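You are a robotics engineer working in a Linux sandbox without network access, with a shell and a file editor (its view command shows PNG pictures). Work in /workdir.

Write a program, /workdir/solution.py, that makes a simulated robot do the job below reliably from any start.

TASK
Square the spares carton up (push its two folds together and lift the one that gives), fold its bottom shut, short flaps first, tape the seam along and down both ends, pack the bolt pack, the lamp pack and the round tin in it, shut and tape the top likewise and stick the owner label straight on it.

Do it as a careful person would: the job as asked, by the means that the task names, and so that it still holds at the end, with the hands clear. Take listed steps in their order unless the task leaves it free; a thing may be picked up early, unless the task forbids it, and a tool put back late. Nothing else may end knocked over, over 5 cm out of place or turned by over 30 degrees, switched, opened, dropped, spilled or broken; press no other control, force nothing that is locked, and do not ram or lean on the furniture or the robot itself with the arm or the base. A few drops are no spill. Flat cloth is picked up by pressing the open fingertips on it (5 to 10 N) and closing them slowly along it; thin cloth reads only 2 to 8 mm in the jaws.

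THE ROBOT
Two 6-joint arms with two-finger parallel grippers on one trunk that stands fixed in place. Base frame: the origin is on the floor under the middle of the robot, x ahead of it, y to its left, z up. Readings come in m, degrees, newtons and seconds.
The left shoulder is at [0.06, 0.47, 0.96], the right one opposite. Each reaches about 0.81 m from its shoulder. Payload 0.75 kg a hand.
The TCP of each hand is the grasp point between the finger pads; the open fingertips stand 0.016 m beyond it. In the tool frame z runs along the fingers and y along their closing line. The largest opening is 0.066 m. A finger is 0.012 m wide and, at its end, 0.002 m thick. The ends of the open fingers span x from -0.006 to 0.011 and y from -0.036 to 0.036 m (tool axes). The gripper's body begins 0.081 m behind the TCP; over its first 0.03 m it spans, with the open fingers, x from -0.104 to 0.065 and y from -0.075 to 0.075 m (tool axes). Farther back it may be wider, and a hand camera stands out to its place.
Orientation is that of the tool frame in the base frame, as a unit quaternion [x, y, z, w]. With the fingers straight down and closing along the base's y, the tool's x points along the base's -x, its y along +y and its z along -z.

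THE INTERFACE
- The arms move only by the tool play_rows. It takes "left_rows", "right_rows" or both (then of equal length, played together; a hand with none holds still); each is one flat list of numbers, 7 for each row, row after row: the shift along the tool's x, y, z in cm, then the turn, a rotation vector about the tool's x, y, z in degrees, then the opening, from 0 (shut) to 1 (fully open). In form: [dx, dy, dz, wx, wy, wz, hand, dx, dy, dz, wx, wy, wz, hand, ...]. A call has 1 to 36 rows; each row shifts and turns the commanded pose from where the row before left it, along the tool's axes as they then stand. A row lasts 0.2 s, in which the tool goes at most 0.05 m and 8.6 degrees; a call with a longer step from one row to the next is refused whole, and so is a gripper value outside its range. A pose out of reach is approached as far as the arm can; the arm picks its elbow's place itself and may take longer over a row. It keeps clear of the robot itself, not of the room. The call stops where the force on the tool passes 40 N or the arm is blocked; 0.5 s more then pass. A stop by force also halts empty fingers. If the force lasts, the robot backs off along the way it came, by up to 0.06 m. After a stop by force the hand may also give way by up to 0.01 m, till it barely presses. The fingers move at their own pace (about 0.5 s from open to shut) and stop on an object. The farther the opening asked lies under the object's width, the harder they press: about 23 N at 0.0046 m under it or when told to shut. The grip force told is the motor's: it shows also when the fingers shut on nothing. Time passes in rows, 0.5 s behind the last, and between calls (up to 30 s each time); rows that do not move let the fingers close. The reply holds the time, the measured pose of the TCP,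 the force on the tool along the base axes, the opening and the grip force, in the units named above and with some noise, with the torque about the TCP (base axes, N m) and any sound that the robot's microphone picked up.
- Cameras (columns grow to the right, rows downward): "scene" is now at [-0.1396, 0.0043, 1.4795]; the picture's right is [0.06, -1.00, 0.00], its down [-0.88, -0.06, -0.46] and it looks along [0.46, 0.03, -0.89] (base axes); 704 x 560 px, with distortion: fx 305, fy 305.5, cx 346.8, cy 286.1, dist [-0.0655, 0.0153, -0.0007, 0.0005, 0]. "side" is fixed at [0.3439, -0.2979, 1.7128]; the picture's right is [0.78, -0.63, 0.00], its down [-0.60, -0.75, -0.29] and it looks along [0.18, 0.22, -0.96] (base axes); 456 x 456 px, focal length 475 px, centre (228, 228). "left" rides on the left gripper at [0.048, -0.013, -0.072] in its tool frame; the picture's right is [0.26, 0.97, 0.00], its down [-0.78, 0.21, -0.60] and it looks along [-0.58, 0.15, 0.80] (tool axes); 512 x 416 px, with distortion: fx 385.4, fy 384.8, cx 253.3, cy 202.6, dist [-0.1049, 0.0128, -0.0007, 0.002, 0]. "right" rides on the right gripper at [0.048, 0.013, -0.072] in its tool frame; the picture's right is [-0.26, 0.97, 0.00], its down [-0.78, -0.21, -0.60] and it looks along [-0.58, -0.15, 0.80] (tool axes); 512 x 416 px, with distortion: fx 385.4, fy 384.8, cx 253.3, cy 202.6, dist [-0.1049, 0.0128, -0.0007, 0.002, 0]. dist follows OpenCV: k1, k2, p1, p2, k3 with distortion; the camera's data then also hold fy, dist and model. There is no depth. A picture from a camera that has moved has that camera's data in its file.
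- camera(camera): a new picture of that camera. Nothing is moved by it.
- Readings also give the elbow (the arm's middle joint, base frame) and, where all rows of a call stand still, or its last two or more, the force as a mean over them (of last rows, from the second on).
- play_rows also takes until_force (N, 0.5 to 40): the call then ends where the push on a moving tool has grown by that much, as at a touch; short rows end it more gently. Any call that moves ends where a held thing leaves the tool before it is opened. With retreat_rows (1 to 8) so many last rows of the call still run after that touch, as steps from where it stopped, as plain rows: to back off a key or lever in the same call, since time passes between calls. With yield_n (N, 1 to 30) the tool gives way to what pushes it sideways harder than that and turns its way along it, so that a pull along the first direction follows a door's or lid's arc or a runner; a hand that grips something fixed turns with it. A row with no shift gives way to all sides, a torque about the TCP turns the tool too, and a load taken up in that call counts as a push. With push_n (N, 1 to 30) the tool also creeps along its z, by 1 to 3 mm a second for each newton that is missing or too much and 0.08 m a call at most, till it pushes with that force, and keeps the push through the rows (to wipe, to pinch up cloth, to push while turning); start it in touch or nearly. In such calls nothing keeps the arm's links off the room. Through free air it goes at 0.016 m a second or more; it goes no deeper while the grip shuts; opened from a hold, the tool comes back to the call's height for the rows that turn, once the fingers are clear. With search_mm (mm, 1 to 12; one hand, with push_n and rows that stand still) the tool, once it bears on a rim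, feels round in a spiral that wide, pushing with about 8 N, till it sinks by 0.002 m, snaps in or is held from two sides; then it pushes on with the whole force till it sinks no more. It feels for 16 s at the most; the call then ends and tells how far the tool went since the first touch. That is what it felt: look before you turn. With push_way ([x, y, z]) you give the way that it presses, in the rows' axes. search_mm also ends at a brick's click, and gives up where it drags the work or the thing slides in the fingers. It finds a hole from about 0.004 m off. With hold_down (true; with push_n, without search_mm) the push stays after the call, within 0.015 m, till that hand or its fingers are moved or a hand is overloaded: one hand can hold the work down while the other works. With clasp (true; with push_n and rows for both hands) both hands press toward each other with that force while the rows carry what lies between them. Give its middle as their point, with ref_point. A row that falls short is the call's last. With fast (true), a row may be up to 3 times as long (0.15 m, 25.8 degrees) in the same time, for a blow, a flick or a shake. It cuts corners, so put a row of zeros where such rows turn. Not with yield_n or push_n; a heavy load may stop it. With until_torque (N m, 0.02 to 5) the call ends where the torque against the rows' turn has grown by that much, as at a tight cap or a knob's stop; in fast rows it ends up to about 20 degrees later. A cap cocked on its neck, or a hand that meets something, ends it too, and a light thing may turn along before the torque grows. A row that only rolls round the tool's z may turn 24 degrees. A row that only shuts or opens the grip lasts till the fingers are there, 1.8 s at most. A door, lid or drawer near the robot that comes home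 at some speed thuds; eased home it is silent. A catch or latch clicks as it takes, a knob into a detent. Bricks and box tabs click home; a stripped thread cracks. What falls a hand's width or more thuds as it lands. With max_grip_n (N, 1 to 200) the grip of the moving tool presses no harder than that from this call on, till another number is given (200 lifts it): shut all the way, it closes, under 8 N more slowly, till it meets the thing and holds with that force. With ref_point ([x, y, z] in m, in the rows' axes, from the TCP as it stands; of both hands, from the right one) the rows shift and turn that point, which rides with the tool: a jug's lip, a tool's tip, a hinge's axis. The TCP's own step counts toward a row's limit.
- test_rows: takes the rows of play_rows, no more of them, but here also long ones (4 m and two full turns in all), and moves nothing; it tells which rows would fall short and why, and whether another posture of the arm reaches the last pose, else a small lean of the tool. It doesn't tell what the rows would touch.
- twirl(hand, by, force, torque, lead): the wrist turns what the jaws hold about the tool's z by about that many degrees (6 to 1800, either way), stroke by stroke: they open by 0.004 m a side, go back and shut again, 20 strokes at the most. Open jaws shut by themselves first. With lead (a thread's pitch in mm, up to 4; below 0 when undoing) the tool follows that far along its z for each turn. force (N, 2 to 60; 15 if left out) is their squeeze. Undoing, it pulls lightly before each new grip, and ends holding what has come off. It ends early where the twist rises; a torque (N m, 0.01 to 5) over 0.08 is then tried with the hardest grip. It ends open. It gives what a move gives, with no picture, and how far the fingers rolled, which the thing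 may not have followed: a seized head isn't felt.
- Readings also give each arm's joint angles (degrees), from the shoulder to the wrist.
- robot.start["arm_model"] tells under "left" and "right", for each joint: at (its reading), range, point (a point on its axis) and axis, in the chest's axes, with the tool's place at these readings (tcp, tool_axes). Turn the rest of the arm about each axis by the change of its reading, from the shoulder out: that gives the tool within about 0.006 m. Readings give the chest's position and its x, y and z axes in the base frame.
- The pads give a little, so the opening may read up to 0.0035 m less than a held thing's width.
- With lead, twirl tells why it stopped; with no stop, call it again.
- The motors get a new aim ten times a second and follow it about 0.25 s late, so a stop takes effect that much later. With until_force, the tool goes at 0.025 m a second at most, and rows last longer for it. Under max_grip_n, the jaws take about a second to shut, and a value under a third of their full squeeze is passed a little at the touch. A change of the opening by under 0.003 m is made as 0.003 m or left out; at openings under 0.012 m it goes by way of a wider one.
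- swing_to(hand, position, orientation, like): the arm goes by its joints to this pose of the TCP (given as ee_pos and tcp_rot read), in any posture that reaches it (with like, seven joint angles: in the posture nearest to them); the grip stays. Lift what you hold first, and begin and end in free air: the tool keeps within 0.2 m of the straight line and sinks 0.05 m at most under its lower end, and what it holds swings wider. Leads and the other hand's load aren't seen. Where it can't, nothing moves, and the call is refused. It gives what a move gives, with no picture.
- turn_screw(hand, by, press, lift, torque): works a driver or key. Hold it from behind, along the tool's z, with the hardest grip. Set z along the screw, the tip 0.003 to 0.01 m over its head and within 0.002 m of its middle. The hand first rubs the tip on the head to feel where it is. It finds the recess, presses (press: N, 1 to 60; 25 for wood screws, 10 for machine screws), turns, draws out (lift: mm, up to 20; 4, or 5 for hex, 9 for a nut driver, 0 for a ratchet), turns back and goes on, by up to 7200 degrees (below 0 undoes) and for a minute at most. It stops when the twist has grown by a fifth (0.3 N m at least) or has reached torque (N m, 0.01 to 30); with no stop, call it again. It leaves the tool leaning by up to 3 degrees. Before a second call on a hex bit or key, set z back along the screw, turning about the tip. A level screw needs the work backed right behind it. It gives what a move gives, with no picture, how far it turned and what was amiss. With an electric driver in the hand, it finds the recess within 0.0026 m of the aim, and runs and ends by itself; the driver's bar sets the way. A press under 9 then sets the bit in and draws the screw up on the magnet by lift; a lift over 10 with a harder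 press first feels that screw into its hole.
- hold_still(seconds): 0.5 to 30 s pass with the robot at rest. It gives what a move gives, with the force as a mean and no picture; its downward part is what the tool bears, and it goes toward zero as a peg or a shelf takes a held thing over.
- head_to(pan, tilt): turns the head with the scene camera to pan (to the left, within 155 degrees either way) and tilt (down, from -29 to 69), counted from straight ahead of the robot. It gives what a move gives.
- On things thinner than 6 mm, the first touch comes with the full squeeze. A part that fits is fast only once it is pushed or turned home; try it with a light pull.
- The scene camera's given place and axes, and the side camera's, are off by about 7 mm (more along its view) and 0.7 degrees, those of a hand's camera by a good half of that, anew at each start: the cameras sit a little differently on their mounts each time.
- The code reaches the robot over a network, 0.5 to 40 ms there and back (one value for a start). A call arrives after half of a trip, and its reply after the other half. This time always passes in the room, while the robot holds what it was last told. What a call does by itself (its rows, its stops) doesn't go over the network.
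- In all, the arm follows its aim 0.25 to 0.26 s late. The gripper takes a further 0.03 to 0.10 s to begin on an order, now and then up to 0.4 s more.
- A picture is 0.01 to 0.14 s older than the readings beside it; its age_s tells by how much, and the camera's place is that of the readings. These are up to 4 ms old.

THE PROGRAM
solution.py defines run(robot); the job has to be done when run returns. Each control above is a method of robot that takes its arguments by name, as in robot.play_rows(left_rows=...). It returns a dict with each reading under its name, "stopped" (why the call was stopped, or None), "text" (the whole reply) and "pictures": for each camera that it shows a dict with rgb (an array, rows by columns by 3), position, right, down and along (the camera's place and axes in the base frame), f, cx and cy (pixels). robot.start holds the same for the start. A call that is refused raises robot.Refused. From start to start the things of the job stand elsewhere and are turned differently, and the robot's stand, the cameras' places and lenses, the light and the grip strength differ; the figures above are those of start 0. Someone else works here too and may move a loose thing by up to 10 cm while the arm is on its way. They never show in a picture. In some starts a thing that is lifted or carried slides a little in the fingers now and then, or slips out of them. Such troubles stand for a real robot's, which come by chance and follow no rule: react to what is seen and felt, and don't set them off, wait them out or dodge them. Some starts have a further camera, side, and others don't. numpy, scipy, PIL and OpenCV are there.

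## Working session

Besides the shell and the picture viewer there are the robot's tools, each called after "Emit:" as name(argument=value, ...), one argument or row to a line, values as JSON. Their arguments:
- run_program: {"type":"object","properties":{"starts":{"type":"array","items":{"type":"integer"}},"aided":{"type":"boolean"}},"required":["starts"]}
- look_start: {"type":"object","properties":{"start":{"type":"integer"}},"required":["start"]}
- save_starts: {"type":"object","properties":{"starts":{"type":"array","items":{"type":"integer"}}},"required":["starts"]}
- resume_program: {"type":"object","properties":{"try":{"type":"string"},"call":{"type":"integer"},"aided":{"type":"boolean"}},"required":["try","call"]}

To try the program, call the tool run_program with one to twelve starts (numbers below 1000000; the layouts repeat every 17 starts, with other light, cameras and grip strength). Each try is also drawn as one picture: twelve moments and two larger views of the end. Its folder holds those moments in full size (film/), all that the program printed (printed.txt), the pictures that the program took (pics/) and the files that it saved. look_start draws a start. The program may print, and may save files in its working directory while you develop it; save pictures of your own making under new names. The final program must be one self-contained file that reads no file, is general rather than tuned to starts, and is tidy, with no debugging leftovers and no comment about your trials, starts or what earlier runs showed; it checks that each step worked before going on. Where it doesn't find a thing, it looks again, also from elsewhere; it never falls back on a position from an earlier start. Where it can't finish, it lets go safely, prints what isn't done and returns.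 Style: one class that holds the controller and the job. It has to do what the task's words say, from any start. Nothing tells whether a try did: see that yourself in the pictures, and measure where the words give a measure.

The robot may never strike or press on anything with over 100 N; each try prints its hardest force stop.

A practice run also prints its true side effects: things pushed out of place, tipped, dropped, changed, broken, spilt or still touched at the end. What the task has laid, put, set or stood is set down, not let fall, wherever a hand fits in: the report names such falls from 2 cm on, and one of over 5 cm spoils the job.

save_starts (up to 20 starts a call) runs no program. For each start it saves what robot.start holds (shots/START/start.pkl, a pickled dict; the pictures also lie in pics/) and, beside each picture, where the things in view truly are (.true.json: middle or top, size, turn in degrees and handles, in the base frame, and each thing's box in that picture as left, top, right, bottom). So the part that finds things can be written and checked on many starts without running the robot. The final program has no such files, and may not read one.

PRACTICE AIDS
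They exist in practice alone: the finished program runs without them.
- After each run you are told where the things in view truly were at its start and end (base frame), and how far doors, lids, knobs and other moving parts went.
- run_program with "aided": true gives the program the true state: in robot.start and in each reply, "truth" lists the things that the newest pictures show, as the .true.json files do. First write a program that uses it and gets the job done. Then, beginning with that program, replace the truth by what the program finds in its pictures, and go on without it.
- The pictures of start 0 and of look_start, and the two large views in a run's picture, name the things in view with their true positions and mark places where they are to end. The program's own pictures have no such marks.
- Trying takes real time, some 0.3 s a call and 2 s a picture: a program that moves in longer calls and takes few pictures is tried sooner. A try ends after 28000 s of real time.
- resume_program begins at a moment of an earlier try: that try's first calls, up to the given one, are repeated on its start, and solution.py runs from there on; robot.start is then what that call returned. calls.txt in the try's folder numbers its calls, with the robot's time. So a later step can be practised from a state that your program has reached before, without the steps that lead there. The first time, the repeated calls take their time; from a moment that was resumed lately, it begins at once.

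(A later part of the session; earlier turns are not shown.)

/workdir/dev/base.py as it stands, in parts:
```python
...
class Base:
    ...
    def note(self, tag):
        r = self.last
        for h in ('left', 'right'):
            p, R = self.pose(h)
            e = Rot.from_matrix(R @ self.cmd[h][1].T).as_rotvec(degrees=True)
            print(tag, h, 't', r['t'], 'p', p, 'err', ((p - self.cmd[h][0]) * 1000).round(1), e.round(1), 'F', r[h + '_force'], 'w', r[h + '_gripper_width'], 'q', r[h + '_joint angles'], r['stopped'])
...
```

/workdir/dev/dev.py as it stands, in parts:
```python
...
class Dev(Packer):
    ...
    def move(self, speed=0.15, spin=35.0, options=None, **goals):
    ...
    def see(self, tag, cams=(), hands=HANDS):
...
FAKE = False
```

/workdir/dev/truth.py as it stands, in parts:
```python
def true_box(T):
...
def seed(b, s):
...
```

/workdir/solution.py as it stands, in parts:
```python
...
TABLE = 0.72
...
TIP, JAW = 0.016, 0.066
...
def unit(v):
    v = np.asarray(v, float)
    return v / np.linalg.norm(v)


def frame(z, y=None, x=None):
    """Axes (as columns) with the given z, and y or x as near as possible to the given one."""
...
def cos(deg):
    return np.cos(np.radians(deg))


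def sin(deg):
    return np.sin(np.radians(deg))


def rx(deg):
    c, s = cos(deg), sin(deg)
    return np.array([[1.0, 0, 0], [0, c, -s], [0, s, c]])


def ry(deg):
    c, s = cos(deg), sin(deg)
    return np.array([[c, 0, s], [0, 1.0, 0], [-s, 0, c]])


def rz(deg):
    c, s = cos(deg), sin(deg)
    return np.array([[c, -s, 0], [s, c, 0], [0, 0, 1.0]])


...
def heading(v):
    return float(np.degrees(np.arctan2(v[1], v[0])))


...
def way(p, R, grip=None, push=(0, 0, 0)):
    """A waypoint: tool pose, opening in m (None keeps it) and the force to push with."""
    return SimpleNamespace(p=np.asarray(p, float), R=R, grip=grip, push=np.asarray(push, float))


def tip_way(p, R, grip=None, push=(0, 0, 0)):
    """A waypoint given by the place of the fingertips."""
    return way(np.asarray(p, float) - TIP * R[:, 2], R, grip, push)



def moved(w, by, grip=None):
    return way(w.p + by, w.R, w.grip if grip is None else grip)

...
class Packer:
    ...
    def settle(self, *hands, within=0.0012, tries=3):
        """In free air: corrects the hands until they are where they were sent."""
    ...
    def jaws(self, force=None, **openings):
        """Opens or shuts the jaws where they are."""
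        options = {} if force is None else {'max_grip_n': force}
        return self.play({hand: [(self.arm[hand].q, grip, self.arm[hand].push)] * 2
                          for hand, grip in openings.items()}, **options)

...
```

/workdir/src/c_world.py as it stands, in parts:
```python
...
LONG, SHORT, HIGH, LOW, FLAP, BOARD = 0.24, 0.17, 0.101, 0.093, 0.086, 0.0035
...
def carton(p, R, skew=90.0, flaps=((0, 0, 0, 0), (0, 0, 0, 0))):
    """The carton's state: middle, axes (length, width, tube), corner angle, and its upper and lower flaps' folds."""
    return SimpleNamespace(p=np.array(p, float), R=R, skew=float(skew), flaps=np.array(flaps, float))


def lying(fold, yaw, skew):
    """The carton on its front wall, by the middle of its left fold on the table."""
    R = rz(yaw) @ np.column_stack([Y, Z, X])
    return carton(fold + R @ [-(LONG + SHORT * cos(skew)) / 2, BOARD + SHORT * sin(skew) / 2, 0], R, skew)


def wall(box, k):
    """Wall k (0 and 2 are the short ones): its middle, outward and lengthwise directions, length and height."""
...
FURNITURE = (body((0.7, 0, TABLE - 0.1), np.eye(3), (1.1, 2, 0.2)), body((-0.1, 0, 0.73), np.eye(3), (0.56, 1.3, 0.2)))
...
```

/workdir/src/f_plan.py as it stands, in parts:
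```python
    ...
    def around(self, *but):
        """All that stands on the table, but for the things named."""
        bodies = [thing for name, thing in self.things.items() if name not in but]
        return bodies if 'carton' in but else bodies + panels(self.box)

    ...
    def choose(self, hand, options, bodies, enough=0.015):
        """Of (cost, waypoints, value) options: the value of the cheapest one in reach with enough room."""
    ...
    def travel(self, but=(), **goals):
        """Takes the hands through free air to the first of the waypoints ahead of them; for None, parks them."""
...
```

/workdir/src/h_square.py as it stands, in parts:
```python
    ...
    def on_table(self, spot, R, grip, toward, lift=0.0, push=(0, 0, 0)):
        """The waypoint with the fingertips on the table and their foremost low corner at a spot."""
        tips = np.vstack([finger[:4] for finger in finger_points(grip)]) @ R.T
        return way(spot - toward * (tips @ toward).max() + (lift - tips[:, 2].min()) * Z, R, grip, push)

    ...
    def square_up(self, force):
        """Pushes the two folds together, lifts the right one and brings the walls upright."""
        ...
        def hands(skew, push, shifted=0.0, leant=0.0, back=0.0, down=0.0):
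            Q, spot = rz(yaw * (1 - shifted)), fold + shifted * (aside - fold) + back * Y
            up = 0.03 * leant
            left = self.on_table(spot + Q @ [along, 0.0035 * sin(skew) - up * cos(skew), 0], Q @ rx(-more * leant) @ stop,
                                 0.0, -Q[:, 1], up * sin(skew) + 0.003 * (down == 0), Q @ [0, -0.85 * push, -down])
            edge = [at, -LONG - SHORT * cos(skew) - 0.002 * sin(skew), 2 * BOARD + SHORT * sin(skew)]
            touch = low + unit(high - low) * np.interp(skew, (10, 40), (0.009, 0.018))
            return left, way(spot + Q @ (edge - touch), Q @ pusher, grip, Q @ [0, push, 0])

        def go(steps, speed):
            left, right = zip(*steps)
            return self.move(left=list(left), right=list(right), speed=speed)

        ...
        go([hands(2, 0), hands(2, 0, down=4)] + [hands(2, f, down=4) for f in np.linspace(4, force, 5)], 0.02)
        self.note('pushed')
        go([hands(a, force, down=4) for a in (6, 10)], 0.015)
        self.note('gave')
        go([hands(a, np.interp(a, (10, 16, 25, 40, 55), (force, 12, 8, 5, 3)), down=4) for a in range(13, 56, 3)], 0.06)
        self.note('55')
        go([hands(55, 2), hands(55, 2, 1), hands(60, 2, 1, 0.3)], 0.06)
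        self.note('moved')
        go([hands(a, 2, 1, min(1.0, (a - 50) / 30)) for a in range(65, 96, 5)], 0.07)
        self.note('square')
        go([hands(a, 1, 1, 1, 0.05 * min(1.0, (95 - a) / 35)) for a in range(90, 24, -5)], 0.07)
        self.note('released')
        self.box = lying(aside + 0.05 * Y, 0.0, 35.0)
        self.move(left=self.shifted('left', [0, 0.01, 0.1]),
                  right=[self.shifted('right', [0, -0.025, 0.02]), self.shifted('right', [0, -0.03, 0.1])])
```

Emit:
resume_program(
  try="011_start1",
  call=32,
  aided=true,
)

```text
start 1: the program ran to its end; ended at 78 s after 17 calls; force stops 0; side effects: none; picture: runs/023_start1/film.png
truly, at the start (base frame, m): spares carton middle [0.445, 0.05, 0.722], turned -90.0 degrees; bolt pack middle [0.424, 0.384, 0.737], turned -80.0 degrees; spares carton inside top [0.4, 0.05, 0.808], turned -90.0 degrees; lamp pack middle [0.333, -0.32, 0.74], turned -93.0 degrees; round tin middle [0.318, 0.305, 0.735], turned -167.0 degrees; owner label middle [0.485, 0.265, 0.795], turned -90.0 degrees; spares carton back bottom flap middle [0.351, -0.12, 0.732], turned to 0.0 degrees (shut 90.0, open 0.0); label feeder middle [0.511, 0.265, 0.757], turned -90.0 degrees; spares carton left bottom flap middle [0.355, 0.085, 0.729], turned to 0.0 degrees (shut 90.0, open 0.0); spares carton left wall middle [0.445, 0.085, 0.729], turned to 2.0 degrees (shut 90.0, open 0.0); spares carton front bottom flap middle [0.351, 0.05, 0.722], turned to 0.0 degrees (shut 90.0, open 0.0); spares carton back wall middle [0.445, -0.12, 0.732], turned to 178.0 degrees (shut 90.0, open 0.0); spares carton left top flap middle [0.535, 0.085, 0.729], turned to 0.0 degrees (shut 90.0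, open 0.0); spares carton front top flap middle [0.539, 0.05, 0.722], turned to 0.0 degrees (shut 90.0, open 0.0); spares carton back top flap middle [0.539, -0.12, 0.732], turned to 0.0 degrees (shut 90.0, open 0.0)
truly, at the end (base frame, m): spares carton middle [0.453, -0.013, 0.722], turned -91.0 degrees; bolt pack middle [0.424, 0.384, 0.737], turned -80.0 degrees; spares carton inside top [0.409, -0.012, 0.808], turned -91.0 degrees; lamp pack middle [0.333, -0.32, 0.74], turned -93.0 degrees; round tin middle [0.318, 0.305, 0.735], turned -167.0 degrees; owner label middle [0.485, 0.265, 0.795], turned -90.0 degrees; spares carton right bottom flap middle [0.359, -0.21, 0.754], turned to 0.2 degrees (shut 90.0, open 0.0); spares carton back bottom flap middle [0.356, -0.168, 0.789], turned to 0.1 degrees (shut 90.0, open 0.0); red tape gun middle [0.519, -0.371, 0.749], turned 10.0 degrees; spares carton right wall middle [0.449, -0.212, 0.754], turned to 22.0 degrees (shut 90.0, open 0.0); spares carton back wall middle [0.45, -0.17, 0.789], turned to 158.0 degrees (shut 90.0, open 0.0); label feeder middle [0.511, 0.265, 0.757], turned -90.0 degrees
truly, parts that move: spares carton back bottom flap turns from 90 (shut) to 0 (open) degrees: 0 at the start, 0 to 0.1 on the way, 0.1 at the end; spares carton left bottom flap turns from 90 (shut) to 0 (open) degrees: 0 at the start, 0 to 0 on the way, 0 at the end; spares carton left wall turns from 90 (shut) to 0 (open) degrees: 2 at the start, 2 to 101.6 on the way, 22 at the end; spares carton front bottom flap turns from 90 (shut) to 0 (open) degrees: 0 at the start, 0 to 0.5 on the way, 0.4 at the end; spares carton back wall turns from 90 (shut) to 0 (open) degrees: 178 at the start, 78.4 to 178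 on the way, 158 at the end; spares carton left top flap turns from 90 (shut) to 0 (open) degrees: 0 at the start, 0 to 0 on the way, -0 at the end; spares carton front top flap turns from 90 (shut) to 0 (open) degrees: 0 at the start, 0 to 0 on the way, 0 at the end; spares carton back top flap turns from 90 (shut) to 0 (open) degrees: 0 at the start, 0 to 0.1 on the way, 0.1 at the end
#33 go L[301 475 1056]e[-1 1 -1]F[3 0 2]w66 R[290 -475 1059]e[0 0 0]F[4 1 2]w66
chose left 0.0077
chose right 0.0071
#41 pushed L[425 185 734]e[2 1 0]F[-4 19 10]w0 R[426 -245 742]e[0 1 2]F[-6 -23 2]w46 | C[443 -30 727] h90 r0 t90 s2
#42 gave L[425 185 734]e[2 0 0]F[0 17 6]w0 R[429 -243 767]e[3 1 3]F[-2 -21 -4]w46 | C[444 -29 740] h91 r0 t89 s10
#43 55 L[424 186 733]e[1 -1 0]F[2 0 2]w0 R[432 -185 869]e[6 -7 4]F[-7 -11 4]w46 | C[441 -1 789] h90 r0 t90 s50
#44 moved L[432 72 741]e[4 8 -3]F[3 0 -5]w0 R[433 -291 876]e[2 -6 3]F[-1 -5 -2]w46 | C[448 -111 797] h90 r2 t90 s56
#45 square L[426 71 761]e[-2 -2 -2]F[4 -5 -8]w0 R[436 -183 910]e[5 3 15]F[-3 -4 11]w46 | C[448 -58 827] h90 r9 t90 s102
#46 released L[427 93 752]e[-1 2 6]F[-13 12 22]w0 R[432 -301 804]e[1 1 2]F[1 1 2]w46 | C[452 -91 755] h89 r-0 t90 s22
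#49 end L[293 472 1059]e[-1 1 0]F[0 -2 -4]w0 R[293 -473 1059]e[-1 -1 0]F[5 1 2]w46 | C[451 -91 755] h89 r-0 t90 s22
```

```bash
cd /workdir
python3 - <<'EOF'
s=open('src/h_square.py').read()
a=s.index("            up = 0.03 * leant"); b=s.index("            return left, way(")
s=s[:a]+'''            left = self.on_table(spot + Q @ [along, 0.002 * sin(skew), 0], Q @ rx(-more * leant) @ stop, 0.0, -Q[:, 1],
                                 0.03 * leant + 0.003 * (down == 0), Q @ [0, -0.85 * push, -down])
            edge = [at, -LONG - SHORT * cos(skew) - 0.002 * sin(skew), 2 * BOARD + SHORT * sin(skew)]
            touch = low + unit(high - low) * np.interp(skew, (10, 40), (0.009, 0.012))
'''+s[b:]
s=s.replace("for a in range(65, 96, 5)]","for a in range(65, 91, 5)]")
s=s.replace("go([hands(a, 1, 1, 1, 0.05 * min(1.0, (95 - a) / 35)) for a in range(90, 24, -5)], 0.07)","go([hands(a, 1, 1, np.clip((a - 50) / 30, 0, 1), 0.07 * min(1.0, (90 - a) / 50)) for a in range(85, 29, -5)], 0.07)")
s=s.replace("lying(aside + 0.05 * Y, 0.0, 35.0)","lying(aside + 0.07 * Y, 0.0, 28.0)")
s+='''
    def flap_grip(self, box, k, fold, slant, side, grip=None, depth=0.03):
        """The waypoint that holds upper flap k by its edge, the hand slanted in the flap's plane."""
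        w, tube = wall(box, k), box.R[:, 2]
        reach, face = tube * cos(fold) - w.out * sin(fold), w.out * cos(fold) + tube * sin(fold)
        return tip_way(w.hinge + reach * (FLAP - depth), frame(w.along * sin(slant) - reach * cos(slant), y=side * face), grip)

    def stand_up(self):
        """Takes the lying tube by its upper bottom flap and stands it on end, bottom up."""
        box = carton(self.box.p, self.box.R @ rx(180), 180 - self.box.skew)
        hinge = wall(box, 3).hinge
        offset = box.R[:, 0] * ((box.p - hinge) @ box.R[:, 0] - 0.01)
        hinge, yaw = hinge + offset, heading(-box.R[:, 2])
        goal = np.array([self.depth + 0.055, -0.05, TABLE + FLAP + HIGH + 0.001])
        options = []
        for side, slant in itertools.product((1, -1), (25, 35)):
            hold = moved(self.flap_grip(box, 3, -35, slant, side, JAW, 0.036), offset)
            under = moved(hold, -min(0.038, hold.p[2] - TABLE - 0.05) * Z)

            def carried(to, tilt):
                turn = ry(tilt) @ rz(-yaw)
                return way(to + turn @ (hold.p - hinge), turn @ hold.R)

            ways = [moved(under, 0.045 * box.R[:, 2] + 0.06 * Z), moved(under, 0.045 * box.R[:, 2]), under, hold,
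                    carried(hinge + 0.1 * Z, 10), carried(goal + [-0.12, 0, 0.055], 55),
                    carried(goal + [-0.05, 0, 0.022], 55), carried(goal, 55)]
            options.append((2e-4 * slant, ways, ways))
        ways = self.choose('right', options, [FURNITURE[1], *self.around('carton')])
        self.travel(right=ways)
        self.move(right=ways[1], speed=0.1)
        self.settle('right')
        self.move(right=ways[2:4], speed=0.06)
        self.note('scooped')
        self.jaws(right=0.0)
        self.note('pinched')
        self.move(right=ways[4:6], speed=0.1)
        self.note('hangs', ['scene'])
        self.move(right=ways[6:], speed=0.06)
        self.note('stands')
        self.jaws(right=0.04)
        self.move(right=moved(ways[-1], -0.06 * ways[-1].R[:, 2]))
        self.box = carton([self.depth, -0.04, TABLE + FLAP + HIGH / 2], rz(90), 135)
'''
open('src/h_square.py','w').write(s)
EOF
cat >> dev/dev.py <<'EOF'
def sync(b, tag='sync'):
    T = b.see(tag, ['scene', 'side'] if 'side' in b.robot.start['pictures'] or SIDECAM else ['scene'], [])
    if not FAKE and true_box(T): b.box = true_box(T)
SIDECAM = True
EOF
cat > dev/e17.py <<'EOF'
RESUME = ('011_start1', 32)
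def main(b):
    seed(b, 1); b.depth = 0.45
    b.square_up(18)
    b.travel(left=None, right=None)
    sync(b)
    b.stand_up()
    b.travel(right=None)
    sync(b)
EOF
./mk dev/e17.py; timeout 200 python3 dev/fake.py
```

```text
chose left 0.0077
chose right 0.0071
pushed, gave, 55, moved, square, released, sync, chose right -0.0104
scooped, pinched, hangs, stands, sync, 
robot time 61 cpu 2
```

```bash
cd /workdir && python3 - <<'EOF'
s=open('src/h_square.py').read()
s=s.replace("for side, slant in itertools.product((1, -1), (25, 35)):","for side, slant, bend in itertools.product((1, -1), (22, 30, 38), (35, 42, 50)):")
s=s.replace("3, -35, slant","3, -bend, slant").replace("0.055], 55)","0.055], 90 - bend)").replace("0.022], 55), carried(goal, 55)","0.022], 90 - bend), carried(goal, 90 - bend)")
s=s.replace("(2e-4 * slant, ways, ways)","(1e-4 * (slant - 22) + 3e-4 * (bend - 35), ways, ways)")
open('src/h_square.py','w').write(s)
EOF
./mk dev/e17.py; timeout 200 python3 dev/fake.py
```

```text
chose left 0.0077
chose right 0.0071
pushed, gave, 55, moved, square, released, sync, chose right 0.0105
scooped, pinched, hangs, stands, sync, 
robot time 60 cpu 2
```

Emit:
resume_program(
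  try="011_start1",
  call=32,
  aided=true,
)

```text
start 1: the program ran to its end; ended at 99 s after 32 calls; force stops 0; side effects: none; picture: runs/024_start1/film.png
truly, at the start (base frame, m): spares carton middle [0.445, 0.05, 0.722], turned -90.0 degrees; bolt pack middle [0.424, 0.384, 0.737], turned -80.0 degrees; spares carton inside top [0.4, 0.05, 0.808], turned -90.0 degrees; lamp pack middle [0.333, -0.32, 0.74], turned -93.0 degrees; round tin middle [0.318, 0.305, 0.735], turned -167.0 degrees; owner label middle [0.485, 0.265, 0.795], turned -90.0 degrees; spares carton back bottom flap middle [0.351, -0.12, 0.732], turned to 0.0 degrees (shut 90.0, open 0.0); label feeder middle [0.511, 0.265, 0.757], turned -90.0 degrees; spares carton left bottom flap middle [0.355, 0.085, 0.729], turned to 0.0 degrees (shut 90.0, open 0.0); spares carton left wall middle [0.445, 0.085, 0.729], turned to 2.0 degrees (shut 90.0, open 0.0); spares carton front bottom flap middle [0.351, 0.05, 0.722], turned to 0.0 degrees (shut 90.0, open 0.0); spares carton back wall middle [0.445, -0.12, 0.732], turned to 178.0 degrees (shut 90.0, open 0.0); spares carton left top flap middle [0.535, 0.085, 0.729], turned to 0.0 degrees (shut 90.0, open 0.0); spares carton front top flap middle [0.539, 0.05, 0.722], turned to 0.0 degrees (shut 90.0, open 0.0); spares carton back top flap middle [0.539, -0.12, 0.732], turned to 0.0 degrees (shut 90.0, open 0.0)
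truly, at the end (base frame, m): spares carton middle [0.369, 0.026, 0.856], turned -89.0 degrees; bolt pack middle [0.424, 0.384, 0.737], turned -80.0 degrees; spares carton inside top [0.455, 0.027, 0.901], turned -89.0 degrees; lamp pack middle [0.333, -0.32, 0.74], turned -93.0 degrees; round tin middle [0.318, 0.305, 0.735], turned -167.0 degrees; owner label middle [0.485, 0.265, 0.795], turned -90.0 degrees; spares carton right bottom flap middle [0.418, -0.166, 0.946], turned to -0.9 degrees (shut 90.0, open 0.0); spares carton right wall middle [0.418, -0.165, 0.856], turned to 33.6 degrees (shut 90.0, open 0.0); spares carton back bottom flap middle [0.469, -0.114, 0.95], turned to -0.5 degrees (shut 90.0, open 0.0); red tape gun middle [0.519, -0.371, 0.749], turned 10.0 degrees; spares carton left bottom flap middle [0.419, 0.077, 0.946], turned to -0.3 degrees (shut 90.0, open 0.0); label feeder middle [0.511, 0.265, 0.757], turned -90.0 degrees; spares carton right top flap middle [0.417, -0.166, 0.767], turned to -1.4 degrees (shut 90.0, open 0.0); spares carton back wall middle [0.468, -0.114, 0.856], turned to 146.4 degrees (shut 90.0, open 0.0)
truly, parts that move: spares carton back bottom flap turns from 90 (shut) to 0 (open) degrees: 0 at the start, -14 to 7 on the way, -0.5 at the end; spares carton left bottom flap turns from 90 (shut) to 0 (open) degrees: 0 at the start, -0.3 to 0 on the way, -0.3 at the end; spares carton left wall turns from 90 (shut) to 0 (open) degrees: 2 at the start, 2 to 96.2 on the way, 33.9 at the end; spares carton front bottom flap turns from 90 (shut) to 0 (open) degrees: 0 at the start, 0 to 0.7 on the way, 0.5 at the end; spares carton back wall turns from 90 (shut) to 0 (open) degrees: 178 at the start, 83.8 to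 178 on the way, 146.4 at the end; spares carton left top flap turns from 90 (shut) to 0 (open) degrees: 0 at the start, -2 to 0 on the way, -1.4 at the end; spares carton front top flap turns from 90 (shut) to 0 (open) degrees: 0 at the start, 0 to 2.5 on the way, 1 at the end; spares carton back top flap turns from 90 (shut) to 0 (open) degrees: 0 at the start, -0.9 to 3.9 on the way, 1.4 at the end
chose left 0.0077
chose right 0.0071
#40 pushed L[424 186 734]e[1 3 1]F[-4 22 8]w0 R[427 -243 743]e[1 3 3]F[-4 -22 3]w46 | C[442 -29 727] h91 r0 t90 s2
#41 gave L[425 187 734]e[2 2 1]F[-7 23 10]w0 R[430 -240 770]e[4 4 6]F[0 -19 -3]w46 | C[444 -27 739] h91 r0 t90 s10
#42 55 L[425 185 733]e[2 0 0]F[4 0 3]w0 R[429 -178 875]e[3 -2 4]F[-6 -11 2]w46 | C[442 2 792] h91 r0 t90 s53
#43 moved L[429 70 741]e[1 3 -4]F[4 -4 -9]w0 R[431 -286 880]e[0 -2 2]F[-2 -4 -4]w46 | C[448 -109 799] h90 r2 t90 s59
#44 square L[429 70 762]e[1 1 -1]F[1 0 2]w0 R[434 -199 909]e[3 0 8]F[-6 -7 4]w46 | C[447 -66 828] h90 r9 t90 s96
#45 released L[431 134 740]e[3 -1 3]F[2 -2 -3]w0 R[433 -274 820]e[2 1 3]F[2 1 3]w46 | C[449 -69 764] h90 r0 t90 s28
#49 sync | C[449 -69 764] h90 r0 t90 s28
chose right 0.0105
#55 scooped L[294 472 1061]e[0 0 2]F[1 -1 -3]w0 R[357 -86 856]e[-1 -1 0]F[1 1 -3]w66 | C[461 -68 779] h93 r-0 t93 s36
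#56 pinched L[294 472 1061]e[0 0 3]F[1 -1 -2]w0 R[359 -85 861]e[2 0 5]F[0 -1 -3]w4 | C[468 -61 781] h88 r0 t115 s2 bb-14 ft2 lt-2
#58 hangs L[294 472 1061]e[0 1 3]F[0 -1 -2]w0 R[386 -57 1027]e[0 -1 -1]F[-8 -8 -4]w3 | C[343 -44 889] h90 r-1 t4 s148 bb-3
#59 stands L[294 472 1062]e[0 1 3]F[0 -1 -1]w0 R[506 -57 987]e[1 -1 14]F[-12 -10 4]w3 | C[445 -43 862] h91 r0 t10 s146 bb7 bt4 rb-4 rt-2
#64 sync | C[418 -44 856] h91 r-0 t0 s146
```

```bash
cd /workdir && ls -la . src dev && cat mk
```

```text
.:
total 104
drwxr-xr-x 10 agent agent  4096 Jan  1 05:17 .
drwxr-xr-x 22 root  root   4096 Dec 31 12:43 ..
drwxr-xr-x  2 agent agent  4096 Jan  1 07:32 __pycache__
drwxr-xr-x  2 agent agent  4096 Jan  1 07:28 dev
-rwxr-xr-x  1 agent agent   171 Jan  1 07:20 mk
drwxr-xr-x  2 agent agent  4096 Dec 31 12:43 pics
drwxr-xr-x 28 agent agent  4096 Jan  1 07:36 runs
drwxr-xr-x 19 agent agent  4096 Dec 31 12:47 shots
-rw-r--r--  1 agent agent 53282 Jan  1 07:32 solution.py
drwxr-xr-x  2 agent agent  4096 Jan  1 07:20 src
drwxr-xr-x  3 agent agent  4096 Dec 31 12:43 start0
drwxr-xr-x  2 agent agent  4096 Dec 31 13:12 v

dev:
total 164
drwxr-xr-x  2 agent agent 4096 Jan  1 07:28 .
drwxr-xr-x 10 agent agent 4096 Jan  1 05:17 ..
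-rw-r--r--  1 agent agent 3228 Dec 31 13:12 ba.py
-rw-r--r--  1 agent agent 1539 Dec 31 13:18 ba2.py
-rw-r--r--  1 agent agent 2826 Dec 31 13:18 ba3.py
-rw-r--r--  1 agent agent 1822 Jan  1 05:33 ba4.py
-rw-r--r--  1 agent agent 3554 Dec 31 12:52 base.py
-rw-r--r--  1 agent agent 1692 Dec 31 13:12 cam.py
-rw-r--r--  1 agent agent 4531 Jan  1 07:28 dev.py
-rw-r--r--  1 agent agent  243 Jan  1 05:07 dog.py
-rw-r--r--  1 agent agent 1552 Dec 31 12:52 e1.py
-rw-r--r--  1 agent agent 1577 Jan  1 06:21 e10.py
-rw-r--r--  1 agent agent 1382 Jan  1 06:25 e11.py
-rw-r--r--  1 agent agent  334 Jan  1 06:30 e12.py
-rw-r--r--  1 agent agent 1139 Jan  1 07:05 e13.py
-rw-r--r--  1 agent agent 1913 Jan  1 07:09 e14.py
-rw-r--r--  1 agent agent 1165 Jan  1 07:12 e15.py
-rw-r--r--  1 agent agent  210 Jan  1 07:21 e16.py
-rw-r--r--  1 agent agent  194 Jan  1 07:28 e17.py
-rw-r--r--  1 agent agent 1915 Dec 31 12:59 e2.py
-rw-r--r--  1 agent agent 1799 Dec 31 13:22 e3.py
-rw-r--r--  1 agent agent 1905 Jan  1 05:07 e4.py
-rw-r--r--  1 agent agent 1045 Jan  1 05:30 e5.py
-rw-r--r--  1 agent agent  328 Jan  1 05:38 e6.py
-rw-r--r--  1 agent agent 1731 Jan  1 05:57 e7.py
-rw-r--r--  1 agent agent 1105 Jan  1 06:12 e8.py
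-rw-r--r--  1 agent agent 1741 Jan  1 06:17 e9.py
-rw-r--r--  1 agent agent 1806 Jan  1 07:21 fake.py
-rw-r--r--  1 agent agent 1212 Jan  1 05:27 fg.py
-rw-r--r--  1 agent agent 1226 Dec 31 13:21 fr.py
-rw-r--r--  1 agent agent 1582 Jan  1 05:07 fr2.py
-rw-r--r--  1 agent agent 2162 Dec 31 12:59 kin.py
-rw-r--r--  1 agent agent  296 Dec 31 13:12 lib.py
-rw-r--r--  1 agent agent  254 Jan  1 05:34 lib2.py
-rw-r--r--  1 agent agent  735 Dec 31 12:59 m.py
-rw-r--r--  1 agent agent 1813 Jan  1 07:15 maps.py
-rw-r--r--  1 agent agent 2114 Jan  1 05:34 pick.py
-rw-r--r--  1 agent agent 2332 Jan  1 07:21 truth.py
-rw-r--r--  1 agent agent 4546 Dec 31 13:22 x.py

src:
total 68
drwxr-xr-x  2 agent agent 4096 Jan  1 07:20 .
drwxr-xr-x 10 agent agent 4096 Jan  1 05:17 ..
-rw-r--r--  1 agent agent 4840 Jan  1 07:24 a_geom.py
-rw-r--r--  1 agent agent 7040 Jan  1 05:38 b_camera.py
-rw-r--r--  1 agent agent 3748 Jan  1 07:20 c_world.py
-rw-r--r--  1 agent agent 8545 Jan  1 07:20 d_motion.py
-rw-r--r--  1 agent agent 6405 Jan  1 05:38 e_see.py
-rw-r--r--  1 agent agent 7010 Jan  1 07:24 f_plan.py
-rw-r--r--  1 agent agent 8394 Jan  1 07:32 h_square.py
#!/bin/bash
cd /workdir; cat dev/dog.py src/[a-y]*.py dev/truth.py dev/dev.py "$@" > solution.py; python3 -m py_compile solution.py; grep -n "^ *while " solution.py; true
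```

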